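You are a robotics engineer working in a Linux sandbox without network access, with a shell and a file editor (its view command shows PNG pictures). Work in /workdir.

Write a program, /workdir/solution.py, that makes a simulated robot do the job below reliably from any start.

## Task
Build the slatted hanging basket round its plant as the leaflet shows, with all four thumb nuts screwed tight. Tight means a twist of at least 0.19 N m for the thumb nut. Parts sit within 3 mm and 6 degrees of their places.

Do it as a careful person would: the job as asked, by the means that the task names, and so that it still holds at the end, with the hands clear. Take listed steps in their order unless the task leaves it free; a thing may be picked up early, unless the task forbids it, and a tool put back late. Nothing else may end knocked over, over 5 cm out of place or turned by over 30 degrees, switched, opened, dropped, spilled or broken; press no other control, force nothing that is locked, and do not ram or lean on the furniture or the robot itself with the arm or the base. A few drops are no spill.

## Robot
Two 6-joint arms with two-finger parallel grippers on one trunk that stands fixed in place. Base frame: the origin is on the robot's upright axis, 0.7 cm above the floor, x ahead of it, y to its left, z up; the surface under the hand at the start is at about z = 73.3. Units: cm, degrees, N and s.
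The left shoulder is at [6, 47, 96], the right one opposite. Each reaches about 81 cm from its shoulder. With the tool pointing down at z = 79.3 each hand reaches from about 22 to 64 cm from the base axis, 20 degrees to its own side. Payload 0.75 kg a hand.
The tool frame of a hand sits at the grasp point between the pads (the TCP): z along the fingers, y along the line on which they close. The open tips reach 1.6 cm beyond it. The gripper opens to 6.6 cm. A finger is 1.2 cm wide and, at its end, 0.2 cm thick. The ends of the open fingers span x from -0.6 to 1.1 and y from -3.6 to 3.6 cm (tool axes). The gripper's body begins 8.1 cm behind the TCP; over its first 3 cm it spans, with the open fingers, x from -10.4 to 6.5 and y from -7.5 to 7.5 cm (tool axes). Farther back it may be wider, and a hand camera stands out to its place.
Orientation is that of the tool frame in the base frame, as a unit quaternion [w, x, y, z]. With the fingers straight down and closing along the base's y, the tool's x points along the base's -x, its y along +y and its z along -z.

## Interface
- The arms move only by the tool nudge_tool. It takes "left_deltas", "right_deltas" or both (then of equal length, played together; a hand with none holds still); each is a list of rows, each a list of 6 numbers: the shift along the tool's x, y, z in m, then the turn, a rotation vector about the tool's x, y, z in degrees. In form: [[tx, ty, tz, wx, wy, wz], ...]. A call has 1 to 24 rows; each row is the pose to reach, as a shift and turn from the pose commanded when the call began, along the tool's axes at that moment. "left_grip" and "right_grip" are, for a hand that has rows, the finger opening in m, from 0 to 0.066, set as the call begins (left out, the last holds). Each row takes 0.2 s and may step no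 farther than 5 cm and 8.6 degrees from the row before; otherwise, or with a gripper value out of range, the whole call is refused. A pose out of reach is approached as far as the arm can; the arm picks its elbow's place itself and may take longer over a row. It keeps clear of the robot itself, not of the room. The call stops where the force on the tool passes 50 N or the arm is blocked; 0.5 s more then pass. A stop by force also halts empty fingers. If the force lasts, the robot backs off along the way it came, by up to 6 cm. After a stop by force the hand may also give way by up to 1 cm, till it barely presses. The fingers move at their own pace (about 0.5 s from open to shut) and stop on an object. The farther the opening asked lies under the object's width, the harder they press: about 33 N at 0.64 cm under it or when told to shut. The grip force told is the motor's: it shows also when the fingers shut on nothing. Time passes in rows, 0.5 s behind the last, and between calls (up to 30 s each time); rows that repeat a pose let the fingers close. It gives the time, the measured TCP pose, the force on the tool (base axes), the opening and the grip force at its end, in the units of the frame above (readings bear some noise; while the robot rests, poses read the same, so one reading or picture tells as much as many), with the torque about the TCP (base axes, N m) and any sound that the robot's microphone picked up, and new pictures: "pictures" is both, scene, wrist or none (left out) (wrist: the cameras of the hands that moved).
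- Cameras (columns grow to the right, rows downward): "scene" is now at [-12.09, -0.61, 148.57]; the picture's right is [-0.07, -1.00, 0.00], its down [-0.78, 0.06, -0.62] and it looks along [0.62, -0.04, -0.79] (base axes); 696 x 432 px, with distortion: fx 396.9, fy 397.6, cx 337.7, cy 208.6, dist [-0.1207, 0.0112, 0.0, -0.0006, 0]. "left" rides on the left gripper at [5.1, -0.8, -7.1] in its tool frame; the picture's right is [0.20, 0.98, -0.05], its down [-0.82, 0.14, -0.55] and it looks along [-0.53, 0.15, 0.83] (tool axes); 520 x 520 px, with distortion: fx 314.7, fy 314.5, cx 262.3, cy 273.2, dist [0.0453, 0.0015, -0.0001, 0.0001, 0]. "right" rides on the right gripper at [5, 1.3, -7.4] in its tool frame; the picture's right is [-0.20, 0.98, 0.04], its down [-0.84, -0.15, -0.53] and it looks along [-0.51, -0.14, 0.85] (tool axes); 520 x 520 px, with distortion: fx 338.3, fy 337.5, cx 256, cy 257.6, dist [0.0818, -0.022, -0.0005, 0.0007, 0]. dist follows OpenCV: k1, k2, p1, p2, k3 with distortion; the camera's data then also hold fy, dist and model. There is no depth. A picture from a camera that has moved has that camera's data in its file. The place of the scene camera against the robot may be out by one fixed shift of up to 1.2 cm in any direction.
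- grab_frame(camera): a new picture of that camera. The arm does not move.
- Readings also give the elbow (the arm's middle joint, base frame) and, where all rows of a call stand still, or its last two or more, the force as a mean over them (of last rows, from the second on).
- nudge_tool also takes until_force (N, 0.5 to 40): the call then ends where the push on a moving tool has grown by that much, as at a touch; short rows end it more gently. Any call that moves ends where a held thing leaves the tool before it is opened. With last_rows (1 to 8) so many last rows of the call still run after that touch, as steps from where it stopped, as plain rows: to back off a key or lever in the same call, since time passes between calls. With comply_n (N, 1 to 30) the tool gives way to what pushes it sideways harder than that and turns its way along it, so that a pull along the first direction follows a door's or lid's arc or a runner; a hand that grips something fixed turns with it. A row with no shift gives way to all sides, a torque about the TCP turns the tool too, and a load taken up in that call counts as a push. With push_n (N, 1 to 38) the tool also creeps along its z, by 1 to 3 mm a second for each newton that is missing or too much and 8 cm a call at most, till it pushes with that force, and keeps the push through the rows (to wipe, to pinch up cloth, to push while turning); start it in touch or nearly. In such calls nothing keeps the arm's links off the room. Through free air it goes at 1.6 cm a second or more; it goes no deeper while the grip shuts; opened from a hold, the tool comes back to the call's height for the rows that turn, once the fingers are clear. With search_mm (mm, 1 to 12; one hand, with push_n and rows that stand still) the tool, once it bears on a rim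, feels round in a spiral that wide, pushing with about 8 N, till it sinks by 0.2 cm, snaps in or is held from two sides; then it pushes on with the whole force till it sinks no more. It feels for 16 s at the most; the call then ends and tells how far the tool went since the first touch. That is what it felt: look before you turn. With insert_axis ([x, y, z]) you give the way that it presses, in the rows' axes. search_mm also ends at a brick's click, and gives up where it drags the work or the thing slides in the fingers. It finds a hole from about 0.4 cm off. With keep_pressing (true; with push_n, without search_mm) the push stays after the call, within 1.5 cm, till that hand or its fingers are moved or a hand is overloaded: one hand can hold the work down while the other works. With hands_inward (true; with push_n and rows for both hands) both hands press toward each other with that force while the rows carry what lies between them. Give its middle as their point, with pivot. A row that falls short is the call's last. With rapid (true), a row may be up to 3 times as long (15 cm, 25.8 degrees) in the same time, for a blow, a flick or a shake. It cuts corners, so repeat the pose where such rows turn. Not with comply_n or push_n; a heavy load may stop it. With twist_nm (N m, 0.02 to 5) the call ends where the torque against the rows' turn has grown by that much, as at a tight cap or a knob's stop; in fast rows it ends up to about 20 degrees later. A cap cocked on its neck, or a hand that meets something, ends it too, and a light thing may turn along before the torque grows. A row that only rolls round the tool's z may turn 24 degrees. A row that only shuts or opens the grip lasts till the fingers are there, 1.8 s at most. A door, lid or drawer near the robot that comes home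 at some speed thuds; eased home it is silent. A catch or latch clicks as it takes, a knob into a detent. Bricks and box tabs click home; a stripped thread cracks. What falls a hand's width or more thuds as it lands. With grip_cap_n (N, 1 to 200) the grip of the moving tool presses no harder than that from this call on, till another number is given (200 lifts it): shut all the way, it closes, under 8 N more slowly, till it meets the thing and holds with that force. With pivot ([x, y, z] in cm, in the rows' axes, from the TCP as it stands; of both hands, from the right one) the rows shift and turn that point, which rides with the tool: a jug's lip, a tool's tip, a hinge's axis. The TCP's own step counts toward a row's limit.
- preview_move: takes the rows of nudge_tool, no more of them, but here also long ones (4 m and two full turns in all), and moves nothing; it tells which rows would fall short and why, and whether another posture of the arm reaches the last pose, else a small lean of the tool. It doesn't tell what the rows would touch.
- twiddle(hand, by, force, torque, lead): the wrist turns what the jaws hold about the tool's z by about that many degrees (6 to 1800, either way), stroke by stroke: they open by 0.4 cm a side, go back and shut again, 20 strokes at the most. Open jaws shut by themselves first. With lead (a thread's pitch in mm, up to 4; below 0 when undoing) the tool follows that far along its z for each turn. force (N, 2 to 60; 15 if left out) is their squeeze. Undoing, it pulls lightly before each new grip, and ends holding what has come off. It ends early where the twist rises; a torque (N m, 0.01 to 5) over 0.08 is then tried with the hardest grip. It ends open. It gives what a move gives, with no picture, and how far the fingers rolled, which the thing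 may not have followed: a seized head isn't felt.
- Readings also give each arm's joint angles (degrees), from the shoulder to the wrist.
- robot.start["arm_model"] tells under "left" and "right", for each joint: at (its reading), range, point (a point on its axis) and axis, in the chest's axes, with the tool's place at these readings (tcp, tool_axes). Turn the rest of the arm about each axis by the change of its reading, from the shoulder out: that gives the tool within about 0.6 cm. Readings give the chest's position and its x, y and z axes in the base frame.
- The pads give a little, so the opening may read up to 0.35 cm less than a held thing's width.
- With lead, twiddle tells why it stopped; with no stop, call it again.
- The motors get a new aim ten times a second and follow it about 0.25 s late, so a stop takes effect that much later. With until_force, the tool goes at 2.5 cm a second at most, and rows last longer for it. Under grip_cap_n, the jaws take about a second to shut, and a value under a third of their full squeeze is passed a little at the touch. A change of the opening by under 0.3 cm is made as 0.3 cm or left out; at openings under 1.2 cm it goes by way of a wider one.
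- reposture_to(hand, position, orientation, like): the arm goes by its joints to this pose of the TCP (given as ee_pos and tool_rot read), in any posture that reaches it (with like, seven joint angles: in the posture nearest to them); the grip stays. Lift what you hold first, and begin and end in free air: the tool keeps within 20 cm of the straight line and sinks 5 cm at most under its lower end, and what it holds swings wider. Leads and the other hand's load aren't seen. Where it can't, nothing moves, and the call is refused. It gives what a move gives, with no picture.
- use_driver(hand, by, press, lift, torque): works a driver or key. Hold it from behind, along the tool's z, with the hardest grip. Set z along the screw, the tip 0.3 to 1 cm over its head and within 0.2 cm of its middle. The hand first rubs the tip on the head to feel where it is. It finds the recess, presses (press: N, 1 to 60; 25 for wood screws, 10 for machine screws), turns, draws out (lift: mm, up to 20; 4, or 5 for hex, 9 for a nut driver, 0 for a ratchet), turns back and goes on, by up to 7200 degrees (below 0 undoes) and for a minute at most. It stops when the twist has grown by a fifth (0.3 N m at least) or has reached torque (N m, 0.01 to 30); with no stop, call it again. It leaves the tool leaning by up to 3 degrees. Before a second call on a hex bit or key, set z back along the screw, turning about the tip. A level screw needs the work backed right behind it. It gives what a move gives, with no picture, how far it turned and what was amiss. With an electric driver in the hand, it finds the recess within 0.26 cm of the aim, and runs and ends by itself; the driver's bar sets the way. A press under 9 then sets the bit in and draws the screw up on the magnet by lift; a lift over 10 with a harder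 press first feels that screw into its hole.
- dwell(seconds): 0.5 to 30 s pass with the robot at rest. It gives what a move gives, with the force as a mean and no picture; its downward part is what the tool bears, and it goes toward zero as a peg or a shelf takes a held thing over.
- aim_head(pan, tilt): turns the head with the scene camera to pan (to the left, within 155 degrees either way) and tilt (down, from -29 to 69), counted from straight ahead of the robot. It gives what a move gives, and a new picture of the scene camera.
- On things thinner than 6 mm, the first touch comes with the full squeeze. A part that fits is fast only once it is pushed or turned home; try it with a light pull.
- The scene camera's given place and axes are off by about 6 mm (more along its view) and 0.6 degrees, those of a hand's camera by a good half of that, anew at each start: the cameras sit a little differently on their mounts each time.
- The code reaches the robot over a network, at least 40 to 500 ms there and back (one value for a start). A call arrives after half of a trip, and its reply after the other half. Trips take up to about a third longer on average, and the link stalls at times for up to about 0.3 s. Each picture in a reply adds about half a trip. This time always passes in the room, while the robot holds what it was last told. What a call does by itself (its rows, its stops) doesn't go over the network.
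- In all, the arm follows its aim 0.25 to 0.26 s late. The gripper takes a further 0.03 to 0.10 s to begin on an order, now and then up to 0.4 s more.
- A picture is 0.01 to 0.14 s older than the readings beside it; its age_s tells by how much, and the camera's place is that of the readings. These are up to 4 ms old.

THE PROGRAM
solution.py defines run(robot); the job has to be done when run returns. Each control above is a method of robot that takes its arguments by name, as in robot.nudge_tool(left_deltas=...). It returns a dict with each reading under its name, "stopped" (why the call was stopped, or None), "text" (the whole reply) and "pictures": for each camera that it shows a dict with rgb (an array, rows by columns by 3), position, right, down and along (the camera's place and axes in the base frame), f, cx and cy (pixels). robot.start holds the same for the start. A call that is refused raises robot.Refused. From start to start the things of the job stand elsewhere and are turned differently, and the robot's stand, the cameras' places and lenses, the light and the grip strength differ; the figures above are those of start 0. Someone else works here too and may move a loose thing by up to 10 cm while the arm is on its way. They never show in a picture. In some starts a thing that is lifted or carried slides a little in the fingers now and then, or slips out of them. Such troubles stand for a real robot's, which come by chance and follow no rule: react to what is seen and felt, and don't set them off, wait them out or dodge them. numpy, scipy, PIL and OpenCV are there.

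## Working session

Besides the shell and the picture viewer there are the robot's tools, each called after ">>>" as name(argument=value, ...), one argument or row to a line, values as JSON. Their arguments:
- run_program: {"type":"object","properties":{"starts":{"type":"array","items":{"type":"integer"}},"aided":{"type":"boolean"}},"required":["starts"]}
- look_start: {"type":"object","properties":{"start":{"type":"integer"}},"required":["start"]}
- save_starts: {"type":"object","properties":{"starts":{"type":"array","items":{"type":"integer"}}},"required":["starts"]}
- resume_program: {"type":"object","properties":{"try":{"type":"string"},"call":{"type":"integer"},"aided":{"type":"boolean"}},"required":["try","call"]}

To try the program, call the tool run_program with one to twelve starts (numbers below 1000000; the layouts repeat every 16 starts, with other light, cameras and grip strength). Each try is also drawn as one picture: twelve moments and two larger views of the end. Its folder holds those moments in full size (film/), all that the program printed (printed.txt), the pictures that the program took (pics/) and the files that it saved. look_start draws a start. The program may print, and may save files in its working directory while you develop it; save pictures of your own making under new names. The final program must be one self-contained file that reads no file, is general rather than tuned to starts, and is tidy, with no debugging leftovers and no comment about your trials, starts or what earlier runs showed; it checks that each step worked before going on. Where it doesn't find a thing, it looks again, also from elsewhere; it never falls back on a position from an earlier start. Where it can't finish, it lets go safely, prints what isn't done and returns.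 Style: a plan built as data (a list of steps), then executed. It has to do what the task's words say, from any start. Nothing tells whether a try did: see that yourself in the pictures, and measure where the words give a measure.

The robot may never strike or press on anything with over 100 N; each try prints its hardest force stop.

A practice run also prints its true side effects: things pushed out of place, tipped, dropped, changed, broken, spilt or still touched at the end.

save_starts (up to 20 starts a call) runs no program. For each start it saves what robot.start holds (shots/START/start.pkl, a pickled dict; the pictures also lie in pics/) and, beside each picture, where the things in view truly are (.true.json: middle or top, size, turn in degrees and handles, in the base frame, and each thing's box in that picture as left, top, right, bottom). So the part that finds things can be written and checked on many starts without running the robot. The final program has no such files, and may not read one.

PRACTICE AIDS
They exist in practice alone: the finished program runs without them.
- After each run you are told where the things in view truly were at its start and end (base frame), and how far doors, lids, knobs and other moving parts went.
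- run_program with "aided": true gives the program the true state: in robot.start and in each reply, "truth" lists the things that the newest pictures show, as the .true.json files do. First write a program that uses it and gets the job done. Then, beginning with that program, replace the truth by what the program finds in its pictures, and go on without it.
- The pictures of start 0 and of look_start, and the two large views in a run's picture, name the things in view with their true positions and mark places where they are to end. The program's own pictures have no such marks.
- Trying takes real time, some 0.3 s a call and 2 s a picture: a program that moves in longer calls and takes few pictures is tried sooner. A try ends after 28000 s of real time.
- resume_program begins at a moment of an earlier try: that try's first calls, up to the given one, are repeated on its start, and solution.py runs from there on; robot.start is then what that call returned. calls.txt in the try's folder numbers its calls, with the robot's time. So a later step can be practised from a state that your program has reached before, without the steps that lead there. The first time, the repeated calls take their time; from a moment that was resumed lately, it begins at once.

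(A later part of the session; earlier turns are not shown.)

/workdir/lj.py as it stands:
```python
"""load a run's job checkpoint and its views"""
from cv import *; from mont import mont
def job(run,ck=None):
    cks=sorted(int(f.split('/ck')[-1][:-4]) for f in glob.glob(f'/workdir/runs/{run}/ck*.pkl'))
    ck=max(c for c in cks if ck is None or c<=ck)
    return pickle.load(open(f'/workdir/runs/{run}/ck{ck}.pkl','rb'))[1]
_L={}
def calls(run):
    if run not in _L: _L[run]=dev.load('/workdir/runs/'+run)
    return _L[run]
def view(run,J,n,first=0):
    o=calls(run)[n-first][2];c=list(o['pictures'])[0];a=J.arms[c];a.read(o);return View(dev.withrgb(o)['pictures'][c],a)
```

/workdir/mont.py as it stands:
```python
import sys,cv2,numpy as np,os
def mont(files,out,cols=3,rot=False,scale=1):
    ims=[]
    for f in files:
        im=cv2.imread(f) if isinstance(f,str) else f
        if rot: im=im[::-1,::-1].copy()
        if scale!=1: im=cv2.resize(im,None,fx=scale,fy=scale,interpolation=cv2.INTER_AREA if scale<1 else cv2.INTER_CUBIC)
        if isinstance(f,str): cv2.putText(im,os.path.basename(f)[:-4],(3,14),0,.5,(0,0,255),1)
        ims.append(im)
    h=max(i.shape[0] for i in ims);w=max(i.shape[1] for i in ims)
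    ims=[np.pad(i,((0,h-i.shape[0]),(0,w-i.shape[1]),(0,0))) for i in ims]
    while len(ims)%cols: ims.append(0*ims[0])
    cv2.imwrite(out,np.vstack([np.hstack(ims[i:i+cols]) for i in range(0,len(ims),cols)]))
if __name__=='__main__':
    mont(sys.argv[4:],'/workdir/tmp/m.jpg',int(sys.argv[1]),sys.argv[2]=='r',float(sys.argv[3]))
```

>>> run_program(
  starts=[19,5,22,30],
)

```text
start 19: the program ran to its end; ended at 1585 s after 765 calls; force stops 0; side effects: none; picture: runs/014_start19/film.png
truly, at the start (base frame, cm): slatted basket floor middle [45.7, -27.6, 80.4], turned -92.0 degrees; potted calibrachoa middle [62.1, -19.3, 81.8], turned -120.0 degrees; brown slat middle [55.0, -46.7, 74.4], turned -161.0 degrees; brown slat middle [56.0, -71.1, 74.4], turned 1.0 degrees; brown slat middle [45.3, -16.2, 74.4], turned -173.0 degrees; brown slat middle [36.8, -45.1, 74.4], turned -2.0 degrees; white slat middle [41.7, -4.6, 74.4], turned 176.0 degrees; white slat middle [46.7, -10.4, 74.4], turned 9.0 degrees; white slat middle [35.9, 15.0, 74.4], turned 31.0 degrees; white slat middle [36.5, -40.6, 74.4], turned 1.0 degrees; brown slat middle [60.9, 6.4, 74.4], turned -89.0 degrees; brown slat middle [36.4, -57.8, 74.4], turned -8.0 degrees; brown slat middle [50.0, 5.8, 74.4], turned 158.0 degrees; brown slat middle [33.6, -67.1, 74.4], turned -43.0 degrees; hanger strap middle [60.5, -8.9, 76.0], turned 53.0 degrees; hanger strap middle [54.1, -61.0, 76.0], turned -151.0 degrees
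truly, at the end (base frame, cm): slatted basket floor middle [45.5, -27.8, 80.4], turned -91.0 degrees; potted calibrachoa middle [45.4, -27.8, 84.5], turned 100.0 degrees; brown slat middle [51.2, -28.0, 77.1], turned -91.0 degrees; brown slat middle [39.8, -27.7, 77.1], turned 89.0 degrees; brown slat middle [51.2, -28.0, 83.2], turned -91.0 degrees; brown slat middle [45.7, -22.1, 78.7], turned 178.0 degrees; white slat middle [51.3, -27.9, 80.2], turned 89.0 degrees; white slat middle [39.8, -27.7, 80.2], turned -91.0 degrees; white slat middle [45.4, -33.6, 81.7], turned 179.0 degrees; white slat middle [45.7, -22.2, 81.7], turned -1.0 degrees; brown slat middle [45.3, -33.6, 84.8], turned 179.0 degrees; brown slat middle [45.4, -33.6, 78.7], turned -1.0 degrees; brown slat middle [45.6, -22.2, 84.8], turned -1.0 degrees; brown slat middle [39.8, -27.7, 83.2], turned 89.0 degrees; hanger strap middle [45.3, -33.6, 87.8], turned 178.0 degrees; hanger strap middle [45.6, -22.1, 87.8], turned 179.0 degrees
setback 4 94 a brown slat doesn't look as expected

start 5: the program ran to its end; ended at 1512 s after 680 calls; force stops 0; side effects: sb nut is still touched; picture: runs/014_start5/film.png
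truly, at the start (base frame, cm): slatted basket floor middle [40.8, -22.9, 80.3], turned -87.0 degrees; potted calibrachoa middle [28.2, -18.9, 81.7], turned -79.0 degrees; brown slat middle [36.3, -51.3, 74.1], turned -173.0 degrees; brown slat middle [56.5, -21.2, 74.1], turned -101.0 degrees; brown slat middle [35.0, 5.7, 74.1], turned 4.0 degrees; brown slat middle [32.4, -38.4, 74.1], turned 25.0 degrees; white slat middle [33.5, 1.2, 74.1], turned 175.0 degrees; white slat middle [29.3, -70.5, 74.1], turned -171.0 degrees; white slat middle [47.6, 22.6, 74.1], turned 174.0 degrees; white slat middle [38.3, -60.3, 74.1], turned 16.0 degrees; brown slat middle [36.1, 11.8, 74.1], turned -7.0 degrees; brown slat middle [34.2, -45.3, 74.1], turned -166.0 degrees; brown slat middle [43.6, 15.3, 74.1], turned 164.0 degrees; brown slat middle [33.9, -5.5, 74.1], turned 180.0 degrees; hanger strap middle [52.7, 2.7, 75.7], turned 93.0 degrees; hanger strap middle [55.3, -45.1, 75.7], turned -56.0 degrees
truly, at the end (base frame, cm): slatted basket floor middle [41.6, -22.4, 80.3], turned -88.0 degrees; potted calibrachoa middle [41.6, -22.4, 84.4], turned -58.0 degrees; brown slat middle [47.5, -22.2, 83.1], turned 92.0 degrees; brown slat middle [35.7, -22.5, 83.2], turned -88.0 degrees; brown slat middle [35.7, -22.6, 76.9], turned -88.0 degrees; brown slat middle [41.7, -28.3, 78.4], turned -178.0 degrees; white slat middle [41.8, -28.3, 81.6], turned 1.0 degrees; white slat middle [35.7, -22.6, 80.0], turned 92.0 degrees; brown slat middle [41.8, -28.3, 84.7], turned -178.0 degrees; brown slat middle [41.3, -16.5, 78.4], turned -178.0 degrees; brown slat middle [47.5, -22.3, 76.9], turned -89.0 degrees; hanger strap middle [41.5, -16.4, 87.8], turned 1.0 degrees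; hanger strap middle [41.7, -28.2, 87.9], turned -178.0 degrees; thumb nut middle [53.4, -10.2, 74.0], turned -69.0 degrees; thumb nut middle [48.5, -4.1, 74.0], turned -75.0 degrees; thumb nut middle [47.3, -16.3, 86.5], turned 53.0 degrees
setback 16 517 the fingers don't hold a strap as they should
setback 18 618 the right hand finds no place to look from
setback 18 651 the right arm was stopped: stopped in row 4 (right hand): the held thing left the tool; the commanded pose is now the measured one
setback 18 680 the right hand finds no place to look from
ENDED at 18 680 Setback('the right hand finds no place to look from')

start 22: the program ran to its end; ended at 1372 s after 660 calls; force stops 0; side effects: sb nut is still touched; sb nut was turned back after it was tightened; picture: runs/014_start22/film.png
truly, at the start (base frame, cm): slatted basket floor middle [40.8, -17.4, 79.8], turned -61.0 degrees; potted calibrachoa middle [54.8, -24.5, 81.1], turned 48.0 degrees; brown slat middle [36.8, -3.2, 73.9], turned -158.0 degrees; brown slat middle [41.1, -58.3, 73.9], turned 178.0 degrees; brown slat middle [52.7, -13.0, 73.9], turned -87.0 degrees; brown slat middle [35.2, 16.3, 73.9], turned -20.0 degrees; white slat middle [29.1, 1.7, 73.9], turned -2.0 degrees; white slat middle [60.4, -47.0, 73.9], turned -155.0 degrees; white slat middle [25.1, -57.3, 73.9], turned -95.0 degrees; white slat middle [26.9, -16.5, 73.9], turned -88.0 degrees; brown slat middle [29.5, -33.0, 73.9], turned 29.0 degrees; brown slat middle [30.5, -45.1, 73.9], turned -3.0 degrees; brown slat middle [38.7, 7.5, 73.9], turned 168.0 degrees; brown slat middle [50.8, 20.7, 73.9], turned 33.0 degrees; hanger strap middle [57.8, 3.8, 75.4], turned -88.0 degrees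; hanger strap middle [53.4, -37.4, 75.4], turned 136.0 degrees
truly, at the end (base frame, cm): slatted basket floor middle [39.4, -3.0, 79.7], turned 160.0 degrees; potted calibrachoa middle [39.4, -2.9, 83.7], turned 178.0 degrees; brown slat middle [41.3, 2.3, 76.3], turned -19.0 degrees; brown slat middle [37.6, -8.3, 82.5], turned -20.0 degrees; brown slat middle [37.5, -8.4, 76.5], turned 160.0 degrees; brown slat middle [34.1, -1.1, 83.9], turned 70.0 degrees; white slat middle [44.7, -4.9, 80.9], turned -110.0 degrees; white slat middle [37.5, -8.4, 79.5], turned 161.0 degrees; white slat middle [41.3, 2.3, 79.3], turned 160.0 degrees; white slat middle [34.1, -1.0, 80.9], turned 71.0 degrees; brown slat middle [44.7, -4.9, 77.9], turned -109.0 degrees; brown slat middle [34.1, -1.2, 77.9], turned 70.0 degrees; brown slat middle [41.4, 2.4, 82.3], turned 161.0 degrees; brown slat middle [44.8, -4.8, 83.9], turned -110.0 degrees; hanger strap middle [44.8, -4.8, 86.9], turned -109.0 degrees; hanger strap middle [34.2, -0.9, 86.9], turned -110.0 degrees
setback 17 607 the basket isn't where it was
setback 17 629 a nut doesn't look as expected
setback 17 660 the basket isn't where it was
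ENDED at 17 660 Setback("the basket isn't where it was")

start 30: the program ran to its end; ended at 1586 s after 712 calls; force stops 0; side effects: sb nut is still touched; picture: runs/014_start30/film.png
truly, at the start (base frame, cm): slatted basket floor middle [48.8, -37.5, 81.6], turned -101.0 degrees; potted calibrachoa middle [35.8, -28.3, 83.1], turned 166.0 degrees; brown slat middle [37.0, -64.6, 75.5], turned -176.0 degrees; brown slat middle [35.3, -47.4, 75.5], turned -6.0 degrees; brown slat middle [40.9, -9.0, 75.5], turned -6.0 degrees; brown slat middle [47.2, -22.8, 75.5], turned 4.0 degrees; white slat middle [52.7, -53.3, 75.5], turned 52.0 degrees; white slat middle [36.6, -53.7, 75.5], turned 171.0 degrees; white slat middle [52.6, -11.7, 75.5], turned -104.0 degrees; white slat middle [38.7, -15.0, 75.5], turned 164.0 degrees; brown slat middle [40.9, -1.8, 75.5], turned -12.0 degrees; brown slat middle [52.7, -80.1, 75.5], turned 138.0 degrees; brown slat middle [57.6, 8.4, 75.5], turned -12.0 degrees; brown slat middle [32.4, -86.2, 75.5], turned -104.0 degrees; hanger strap middle [63.1, -16.4, 77.1], turned -129.0 degrees; hanger strap middle [30.3, -36.8, 77.1], turned 90.0 degrees
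truly, at the end (base frame, cm): slatted basket floor middle [45.8, -49.2, 81.6], turned -20.0 degrees; potted calibrachoa middle [44.1, -48.6, 85.7], turned -1.0 degrees; brown slat middle [40.3, -47.2, 79.7], turned 71.0 degrees; brown slat middle [40.2, -47.3, 86.0], turned 71.0 degrees; brown slat middle [47.8, -43.6, 78.3], turned 161.0 degrees; brown slat middle [47.8, -43.7, 84.5], turned -19.0 degrees; white slat middle [47.8, -43.7, 81.4], turned 160.0 degrees; white slat middle [51.3, -51.2, 82.9], turned 71.0 degrees; white slat middle [40.3, -47.3, 82.9], turned -110.0 degrees; white slat middle [43.9, -54.7, 81.2], turned 160.0 degrees; brown slat middle [51.4, -51.2, 79.7], turned -110.0 degrees; brown slat middle [43.9, -54.8, 84.3], turned 161.0 degrees; brown slat middle [51.4, -51.3, 86.0], turned 71.0 degrees; brown slat middle [43.9, -54.7, 78.1], turned -20.0 degrees; hanger strap middle [51.4, -51.4, 89.1], turned -110.0 degrees; hanger strap middle [40.1, -47.3, 89.1], turned 70.0 degrees
setback 18 628 the basket isn't where it was
setback 18 675 the basket isn't where it was
setback 18 712 the basket isn't where it was
ENDED at 18 712 Setback("the basket isn't where it was")
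```

```bash
cd /workdir; R=runs/014_start; grep STEP ${R}19/log.txt | tail -6; sed -n '/STEP 17/,/STEP 18/p' ${R}19/log.txt | grep -v 'nut nut\|basket\|^left\|^chest\|^head' | cut -c1-220; for s in 19 5 30; do grep -A1 -h 'stopped\|after\|pressed\|range' ${R}$s/log.txt | grep '^\[' | grep -v 'STEP\|bench' | cut -c1-200; echo; done; sed -n '/STEP 17/,/SETBACK/p' ${R}22/log.txt | tail -9
```

```text
[535] === STEP 16 thread a strap of layer 7 on the rods t 1078.9 real 802
[570] === STEP 17 screw nut 1 tight t 1140.7 real 857
[606] === STEP 18 screw nut 2 tight t 1240.6 real 1014
[653] === STEP 19 screw nut 3 tight t 1339.5 real 1131
[707] === STEP 20 screw nut 4 tight t 1453.3 real 1258
[763] === STEP 21 take the hands away t 1577.0 real 1395
[570] === STEP 17 screw nut 1 tight t 1140.7 real 857
[570] TAKE nut [ 47.19 -41.79  73.85] 1.54 0.0 drop 1.15
[573] look nut share 0.99 [0.04 0.09 0.1 ] [0. 0. 0.] z 73.94
[574] look nut share 0.95 [ 0.04 -0.02 -0.05] [0. 0. 0.] z 73.89
[579] at grasp [-0.03  0.   -0.07] [-2.5  0.  -0.5]
[580] gap 2.3 2.35
[581] hold nut share 0.93 [ 0.01 -0.06 -0.05] [-0.31  0.4   0.  ]
[585] hold nut share 0.9 [-0.  0. -0.] [0.01 0.36 0.  ]
[585] range -160 160 hold [-0.01  0.04  1.92] [-155.77  -89.93   -1.27]
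[587] pressed [-0.01 -0.01 -0.31] [-0.8  0.6  1.3]
[588] turned [ 0.01 -0.02 -0.4 ] [ 0.9 -0.6  9. ] [ 0.04  0.26 -0.01]
[589] to go 0.8 0.88 off [ 0.03 -0.01 -0.07]
[590] stroke 0 2.36 [-0.5  0.3  2.2] [ 0.03  0.24 -0.01] -1.1
[591] to go 0.7 0.86 off [-0.04 -0.   -0.02]
[592] stroke 1 2.35 [-1.3 -1.5  0.7] [0.02 0.21 0.03] -0.8
[593] to go 0.59 0.79 off [ 0.02 -0.02 -0.06]
[594] stroke 2 2.32 [-0.7 -0.2  0.2] [0.08 0.15 0.02] -0.2
[595] to go 0.53 0.81 off [-0.01 -0.02 -0.09]
[596] stroke 3 2.38 [-0.8  0.3  0.6] [0.15 0.12 0.04] -0.6
[597] to go 0.43 0.75 off [ 0.04 -0.   -0.14]
[600] stroke 4 2.32 [-2.8 -1.8  0.1] [0.09 0.01 0.24] -1.4
[601] to go 0.36 0.79 off [ 0.07 -0.07 -0.04]
[602] the right arm was stopped: stopped in row 6 (right hand): the torque grew by the amount asked; the commanded pose is now the measured one clock: 1236.5
right_ee_pos: [40.1, -33.15, 88.01]
right_tool_rot: [0.013, 0.943, -0.328, 0.046]
right_force: [4.2, 0.2, 2.2]
right_ft_torque: [0.01, 0.05, -0.28]
right_finger_gap: 2.3
right_gripper_force: 33.0
right_joint angles: [24.7, 9.6, 0.0, 114.2, -6.0, 53.6, -113.5]
right_elbow: [15.9, -42.49, 124.59]
right joints allow a turn about the tool's z of: [290.0, -60.0]
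stopped in row 6 (right hand): the torque grew by the amount asked; the commanded pose is now the measured one
[603] after [ 3.1 -0.5  1.4] [-0.07  0.06 -0.1 ] -114.3
[606] === STEP 18 screw nut 2 tight t 1240.6 real 1014
[585] range -160 160 hold [-0.01  0.04  1.92] [-155.77  -89.93   -1.27]
[587] pressed [-0.01 -0.01 -0.31] [-0.8  0.6  1.3]
[588] turned [ 0.01 -0.02 -0.4 ] [ 0.9 -0.6  9. ] [ 0.04  0.26 -0.01]
[602] the right arm was stopped: stopped in row 6 (right hand): the torque grew by the amount asked; the commanded pose is now the measured one clock: 1236.5
[603] after [ 3.1 -0.5  1.4] [-0.07  0.06 -0.1 ] -114.3
[619] range -160 160 hold [0.   0.02 1.66] [-155.49   89.78    0.12]
[624] pressed [ 0.11 -0.02 -0.31] [-0.8  0.5  4.5]
[625] turned [ 0.06 -0.02 -0.39] [ 0.7 -0.5 -0.2] [ 0.2   0.25 -0.02]
[649] the right arm was stopped: stopped in row 6 (right hand): the torque grew by the amount asked; the commanded pose is now the measured one clock: 1335.2
[650] after [ 1.3  0.8 -0.8] [-0.03 -0.01 -0.13] -115.9
[669] range -160 160 hold [-0.06  0.04  1.74] [ 46.44 173.31   0.85]
[681] pressed [-0.    0.03 -0.35] [1.  1.6 1.4]
[682] turned [-0.13  0.09 -0.44] [-2.4 -1.   0.7] [-0.03 -0.15  0.01]
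[703] the right arm was stopped: stopped in row 6 (right hand): the torque grew by the amount asked; the commanded pose is now the measured one clock: 1449.0
[704] after [2.2 0.1 2. ] [-0.01  0.01 -0.2 ] -116.7
[728] range -160 160 hold [-0.04  0.02  1.83] [  0.   179.9    0.79]
[740] pressed [-0.01  0.05 -0.3 ] [0.3 0.2 2.5]
[741] turned [-0.12  0.08 -0.39] [0.  1.1 0.4] [ 0.04  0.32 -0.02]
[759] the right arm was stopped: stopped in row 6 (right hand): the torque grew by the amount asked; the commanded pose is now the measured one clock: 1572.6
[760] after [ 0.3 -1.3  0.5] [-0.03 -0.1  -0.11] -119.2

[567] range -160 160 hold [ 0.01 -0.03  1.84] [  0.   178.83  -0.87]
[573] pressed [ 0.01 -0.04 -0.15] [ 1.  -0.1 11.8]
[574] turned [ 0.05 -0.05 -0.31] [-2.2 -1.3  4.3] [ 0.02 -0.08  0.03]
[605] the right arm was stopped: stopped in row 15 (right hand): the torque grew by the amount asked; the commanded pose is now the measured one clock: 1330.1
[606] after [-3.  -0.5  5.1] [ 0.11 -0.11 -0.16] 59.6
[651] !!! SETBACK the right arm was stopped: stopped in row 4 (right hand): the held thing left the tool; the commanded pose is now the measured one

[520] range -160 160 hold [0.13 0.   1.95] [   0.   -179.74   -0.21]
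[532] pressed [ 0.04 -0.01 -0.26] [-1.4 -0.1  6.6]
[533] turned [ 0.1  -0.18 -0.33] [-3.1  0.5  5. ] [-0.44 -0.39  0.04]
[558] the right arm was stopped: stopped in row 6 (right hand): the torque grew by the amount asked; the commanded pose is now the measured one clock: 1195.3
[559] after [ 1.  -1.   3.3] [-0.08  0.13 -0.06] -124.7
[594] range -160 160 hold [-0.    0.01  1.85] [   0.   -179.79   -0.06]
[600] pressed [ 0.17  0.03 -0.22] [0.1 0.2 3.5]
[601] turned [ 0.17 -0.01 -0.34] [1.9 1.1 7.6] [-0.19 -0.23  0.  ]

[602] pressed [-0.02 -0.01 -0.19] [1.2 1.  2. ]
[603] turned [-0.06 -0.07 -0.37] [-0.7 -0.6  0.6] [-0.32 -0.08  0.03]
[604] nut nut share 0.83 [-0.06  0.06 -0.14] [0. 0. 0.]
[604] basket 0.76 [-0.03 -0.01  0.05] [-0.01  0.13  0.26]
[604] to go 0.79 0.8 off [-0.04  0.06  0.19]
[606] stroke 0 2.26 [0.4 0.8 0. ] [-0.44 -0.14 -0.02] -0.6
[607] nut nut share 0.9 [-0.11  0.11 -0.03] [0. 0. 0.]
[607] basket 0.17 [ 0.33 -0.03 -0.06] [ 0.02 -0.1  -0.34]
[607] !!! SETBACK the basket isn't where it was
```

```bash
cd /workdir; cat > nl.py <<'E'
import sys,re
for f in sys.argv[1:]:
    print('\n#',f,end='')
    for l in open(f'runs/{f}/log.txt'):
        if 'range' in l: print('\n',l.split()[0],end=' ')
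        elif 'to go' in l: print(l.split()[3],end='')
        elif 'stroke' in l: print('(%s)'%re.findall(r'\[([^\]]*)\]',l)[2].split()[2],end=' ')
        elif 'stopped in' in l and l[0]=='[': print(' STOP',re.search(r'row \d+',l)[0],end=' ')
        elif 'SETBACK' in l: print('!!',end=' ')
E
python nl.py 014_start19 014_start5 014_start22 014_start30; echo; R=runs/014_start; python mont.py 4 n 0.8 ${R}19/d/0589_nut.jpg ${R}19/d/0597_nut.jpg ${R}19/d/0601_nut.jpg ${R}19/d/0601_basket0.jpg ${R}22/d/0604_nut.jpg ${R}22/d/0607_nut.jpg ${R}30/d/0628_nut.jpg $(ls ${R}5/d/060*_nut.jpg | tail -1); ls ${R}19 ${R}19/film | grep -v pkl | tr '\n' ' '
```

```text
# 014_start19!! 
 [585] 0.8(-0.01) 0.7(0.03) 0.59(0.02) 0.53(0.04) 0.43(0.24) 0.36 STOP row 6 
 [619] 0.73(-0.01) 0.62(0.01) 0.53(0.05) 0.46(0.05) 0.34(0.19) 0.29 STOP row 6 
 [669] 0.8(0.08) 0.71(0.01) 0.58(0.) 0.49(0.03) 0.39(0.23) 0.34 STOP row 6 
 [728] 0.75(0.03) 0.65(0.04) 0.55(0.08) 0.48(0.03) 0.4(0.13) 0.32 STOP row 6 
# 014_start5!! 
 [567] 1.09(-0.03) 1.03(0.01) 0.94(0.04) 0.86(0.04) 0.73(0.05) 0.57(0.02) 0.55 STOP row 15 !!  STOP row 4 !! 
# 014_start22
 [594] 0.79(-0.02) !! !! !! 
# 014_start30
 [520] 1.05(0.) 0.86(0.03) 0.86(0.01) 0.77(-0.02) 0.61(0.01) 0.44(0.14) 0.32 STOP row 6 
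 [594] 0.9(0.01) 0.82(0.) 0.7(-0.01) 0.57(0.03) 0.51(0.01) 0.43(0.09) 0.33(0.11) !! !! !! 
runs/014_start19: calls.txt d film film.png log.txt pics printed.txt solution.py  runs/014_start19/film: 00_0s.png 01_50s.png 02_86s.png 03_172s.png 04_246s.png 05_389s.png 06_545s.png 07_788s.png 08_922s.png 09_1136s.png 10_1330s.png 11_1585s.png 
```

View /workdir/tmp/m.jpg

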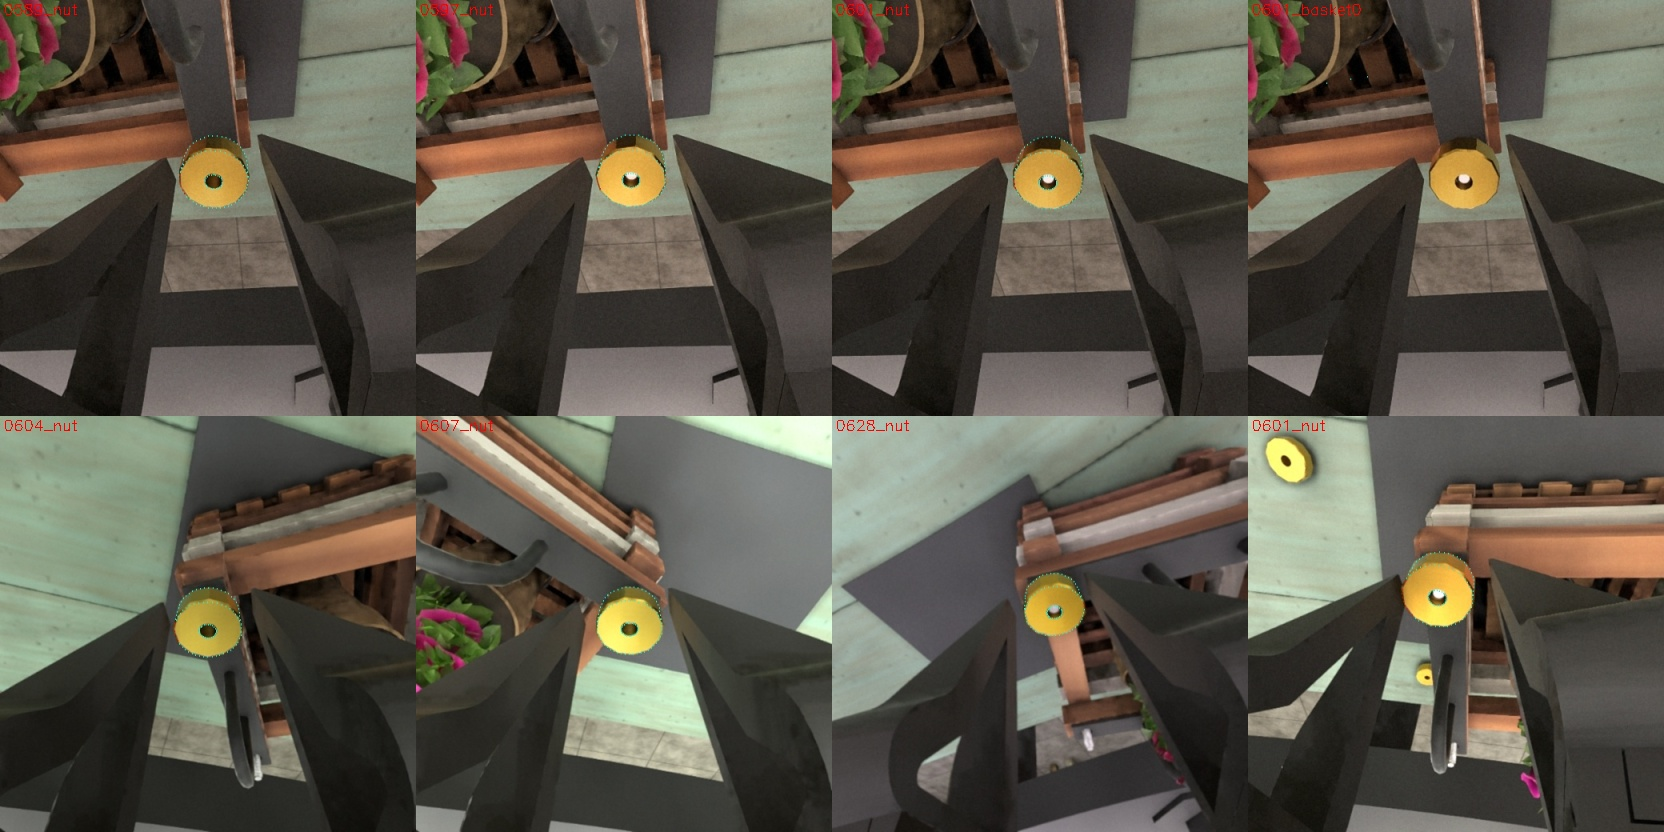

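```bash
cd /workdir; cat > t10.py <<'E'
from lj import *
for run,ns in (('014_start22',range(602,608)),('014_start30',range(620,629)),('014_start19',range(596,604))):
    for n in ns:
        _,k,o=calls(run)[n];print(n,o['clock'],len(k['right_deltas']),round(k['right_deltas'][-1][5]),o['right_force'],o['right_ft_torque'],o['right_joint angles'][-1],o['right_finger_gap'],[l for l in o['text'].split('\n') if 'sound' in l or 'hear' in l])
print(list(o))
E
python t10.py; sed -n '/STEP 17/,$p' runs/014_start22/log.txt | grep '^\[' | tail -8;  grep -h -i 'sound\|thud\|crack' runs/014_start*/printed.txt | head
```

```text
602 1208.3 4 1 [1.2, 1.0, 2.0] [-0.1, 0.07, 0.01] -160.0 2.34 []
603 1211.7 14 -40 [-0.7, -0.6, 0.6] [-0.32, -0.08, 0.03] 159.0 2.34 []
604 1215.5 16 40 [-4.7, -3.7, -0.7] [0.05, -0.12, 0.0] -159.5 3.24 []
605 1217.0 2 0 [-1.7, -1.7, -0.6] [0.07, 0.0, -0.04] -160.1 3.24 []
606 1221.3 17 -40 [0.4, 0.8, 0.0] [-0.44, -0.14, -0.02] 159.4 2.26 []
607 1225.3 16 40 [3.8, 3.7, 0.2] [-0.08, 0.07, 0.03] -159.6 3.28 []
620 1339.4 16 40 [2.4, 1.1, 1.5] [-0.01, 0.12, 0.02] -159.3 3.34 []
621 1341.1 2 2 [4.2, -0.6, -1.3] [0.0, -0.13, 0.01] -158.3 3.34 []
622 1345.5 17 -42 [6.4, -0.4, 0.3] [0.43, 0.34, 0.09] 158.7 2.4 []
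623 1349.6 16 40 [2.0, -0.1, -1.6] [0.02, -0.1, 0.0] -159.3 3.29 []
624 1351.2 2 3 [0.3, 0.2, 2.2] [-0.05, 0.11, 0.01] -158.0 3.29 []
625 1352.4 2 0 [-1.0, 0.5, 1.8] [-0.05, 0.11, 0.02] -157.7 3.29 []
626 1353.5 2 0 [-0.4, -1.1, -0.7] [0.03, -0.09, -0.03] -157.6 3.29 []
627 1359.9 17 -42 [1.8, -0.6, 0.3] [0.37, 0.06, 0.11] 159.0 2.45 []
628 1364.1 16 40 [3.4, -0.9, 0.0] [0.05, 0.13, 0.0] -159.5 3.34 []
596 1219.5 17 -40 [-0.8, 0.3, 0.6] [0.15, 0.12, 0.04] 159.4 2.38 []
597 1223.5 16 40 [-0.7, -1.5, -0.8] [0.08, -0.07, -0.04] -159.3 3.28 []
598 1224.8 2 1 [3.9, 2.3, -1.4] [-0.07, 0.05, 0.01] -159.2 3.28 []
599 1225.8 2 0 [-1.4, -0.6, 0.1] [0.02, -0.08, -0.04] -159.4 3.28 []
600 1230.0 17 -41 [-2.8, -1.8, 0.1] [0.09, 0.01, 0.24] 158.6 2.32 []
601 1234.0 16 40 [-0.9, -1.5, -0.4] [0.0, -0.04, 0.01] -159.3 3.31 []
602 1236.5 17 -40 [4.2, 0.2, 2.2] [0.01, 0.05, -0.28] -113.5 2.3 []
603 1237.7 3 0 [3.1, -0.5, 1.4] [-0.07, 0.06, -0.1] -114.3 2.3 []
['stopped', 'text', 'clock', 'left_ee_pos', 'left_tool_rot', 'left_force', 'left_mean force', 'left_ft_torque', 'left_finger_gap', 'left_gripper_force', 'left_joint angles', 'left_elbow', 'right_ee_pos', 'right_tool_rot', 'right_force', 'right_mean force', 'right_ft_torque', 'right_finger_gap', 'right_gripper_force', 'right_joint angles', 'right_elbow', "right joints allow a turn about the tool's z of", 'chest position', 'chest axes', 'head pan, tilt', 'pictures']
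[649] look nut share 0.85 [-0.01 -0.02  0.01] [0. 0. 0.] z 73.32
[650] look nut share 0.89 [-0.03  0.    0.07] [0. 0. 0.] z 73.38
[655] at grasp [0.06 0.05 0.01] [ 1.3  0.4 -1.1]
[656] gap 2.34 2.32
[657] hold nut share 0.93 [ 0.08 -0.01 -0.11] [-0.02  0.11 -0.  ]
[660] hold nut share 0.88 [ 0.01 -0.   -0.01] [-0.01 -0.09 -0.  ]
[660] basket 0.14 [-0.08 -0.59  0.01] [ 0.06  0.   -3.75]
[660] !!! SETBACK the basket isn't where it was
```

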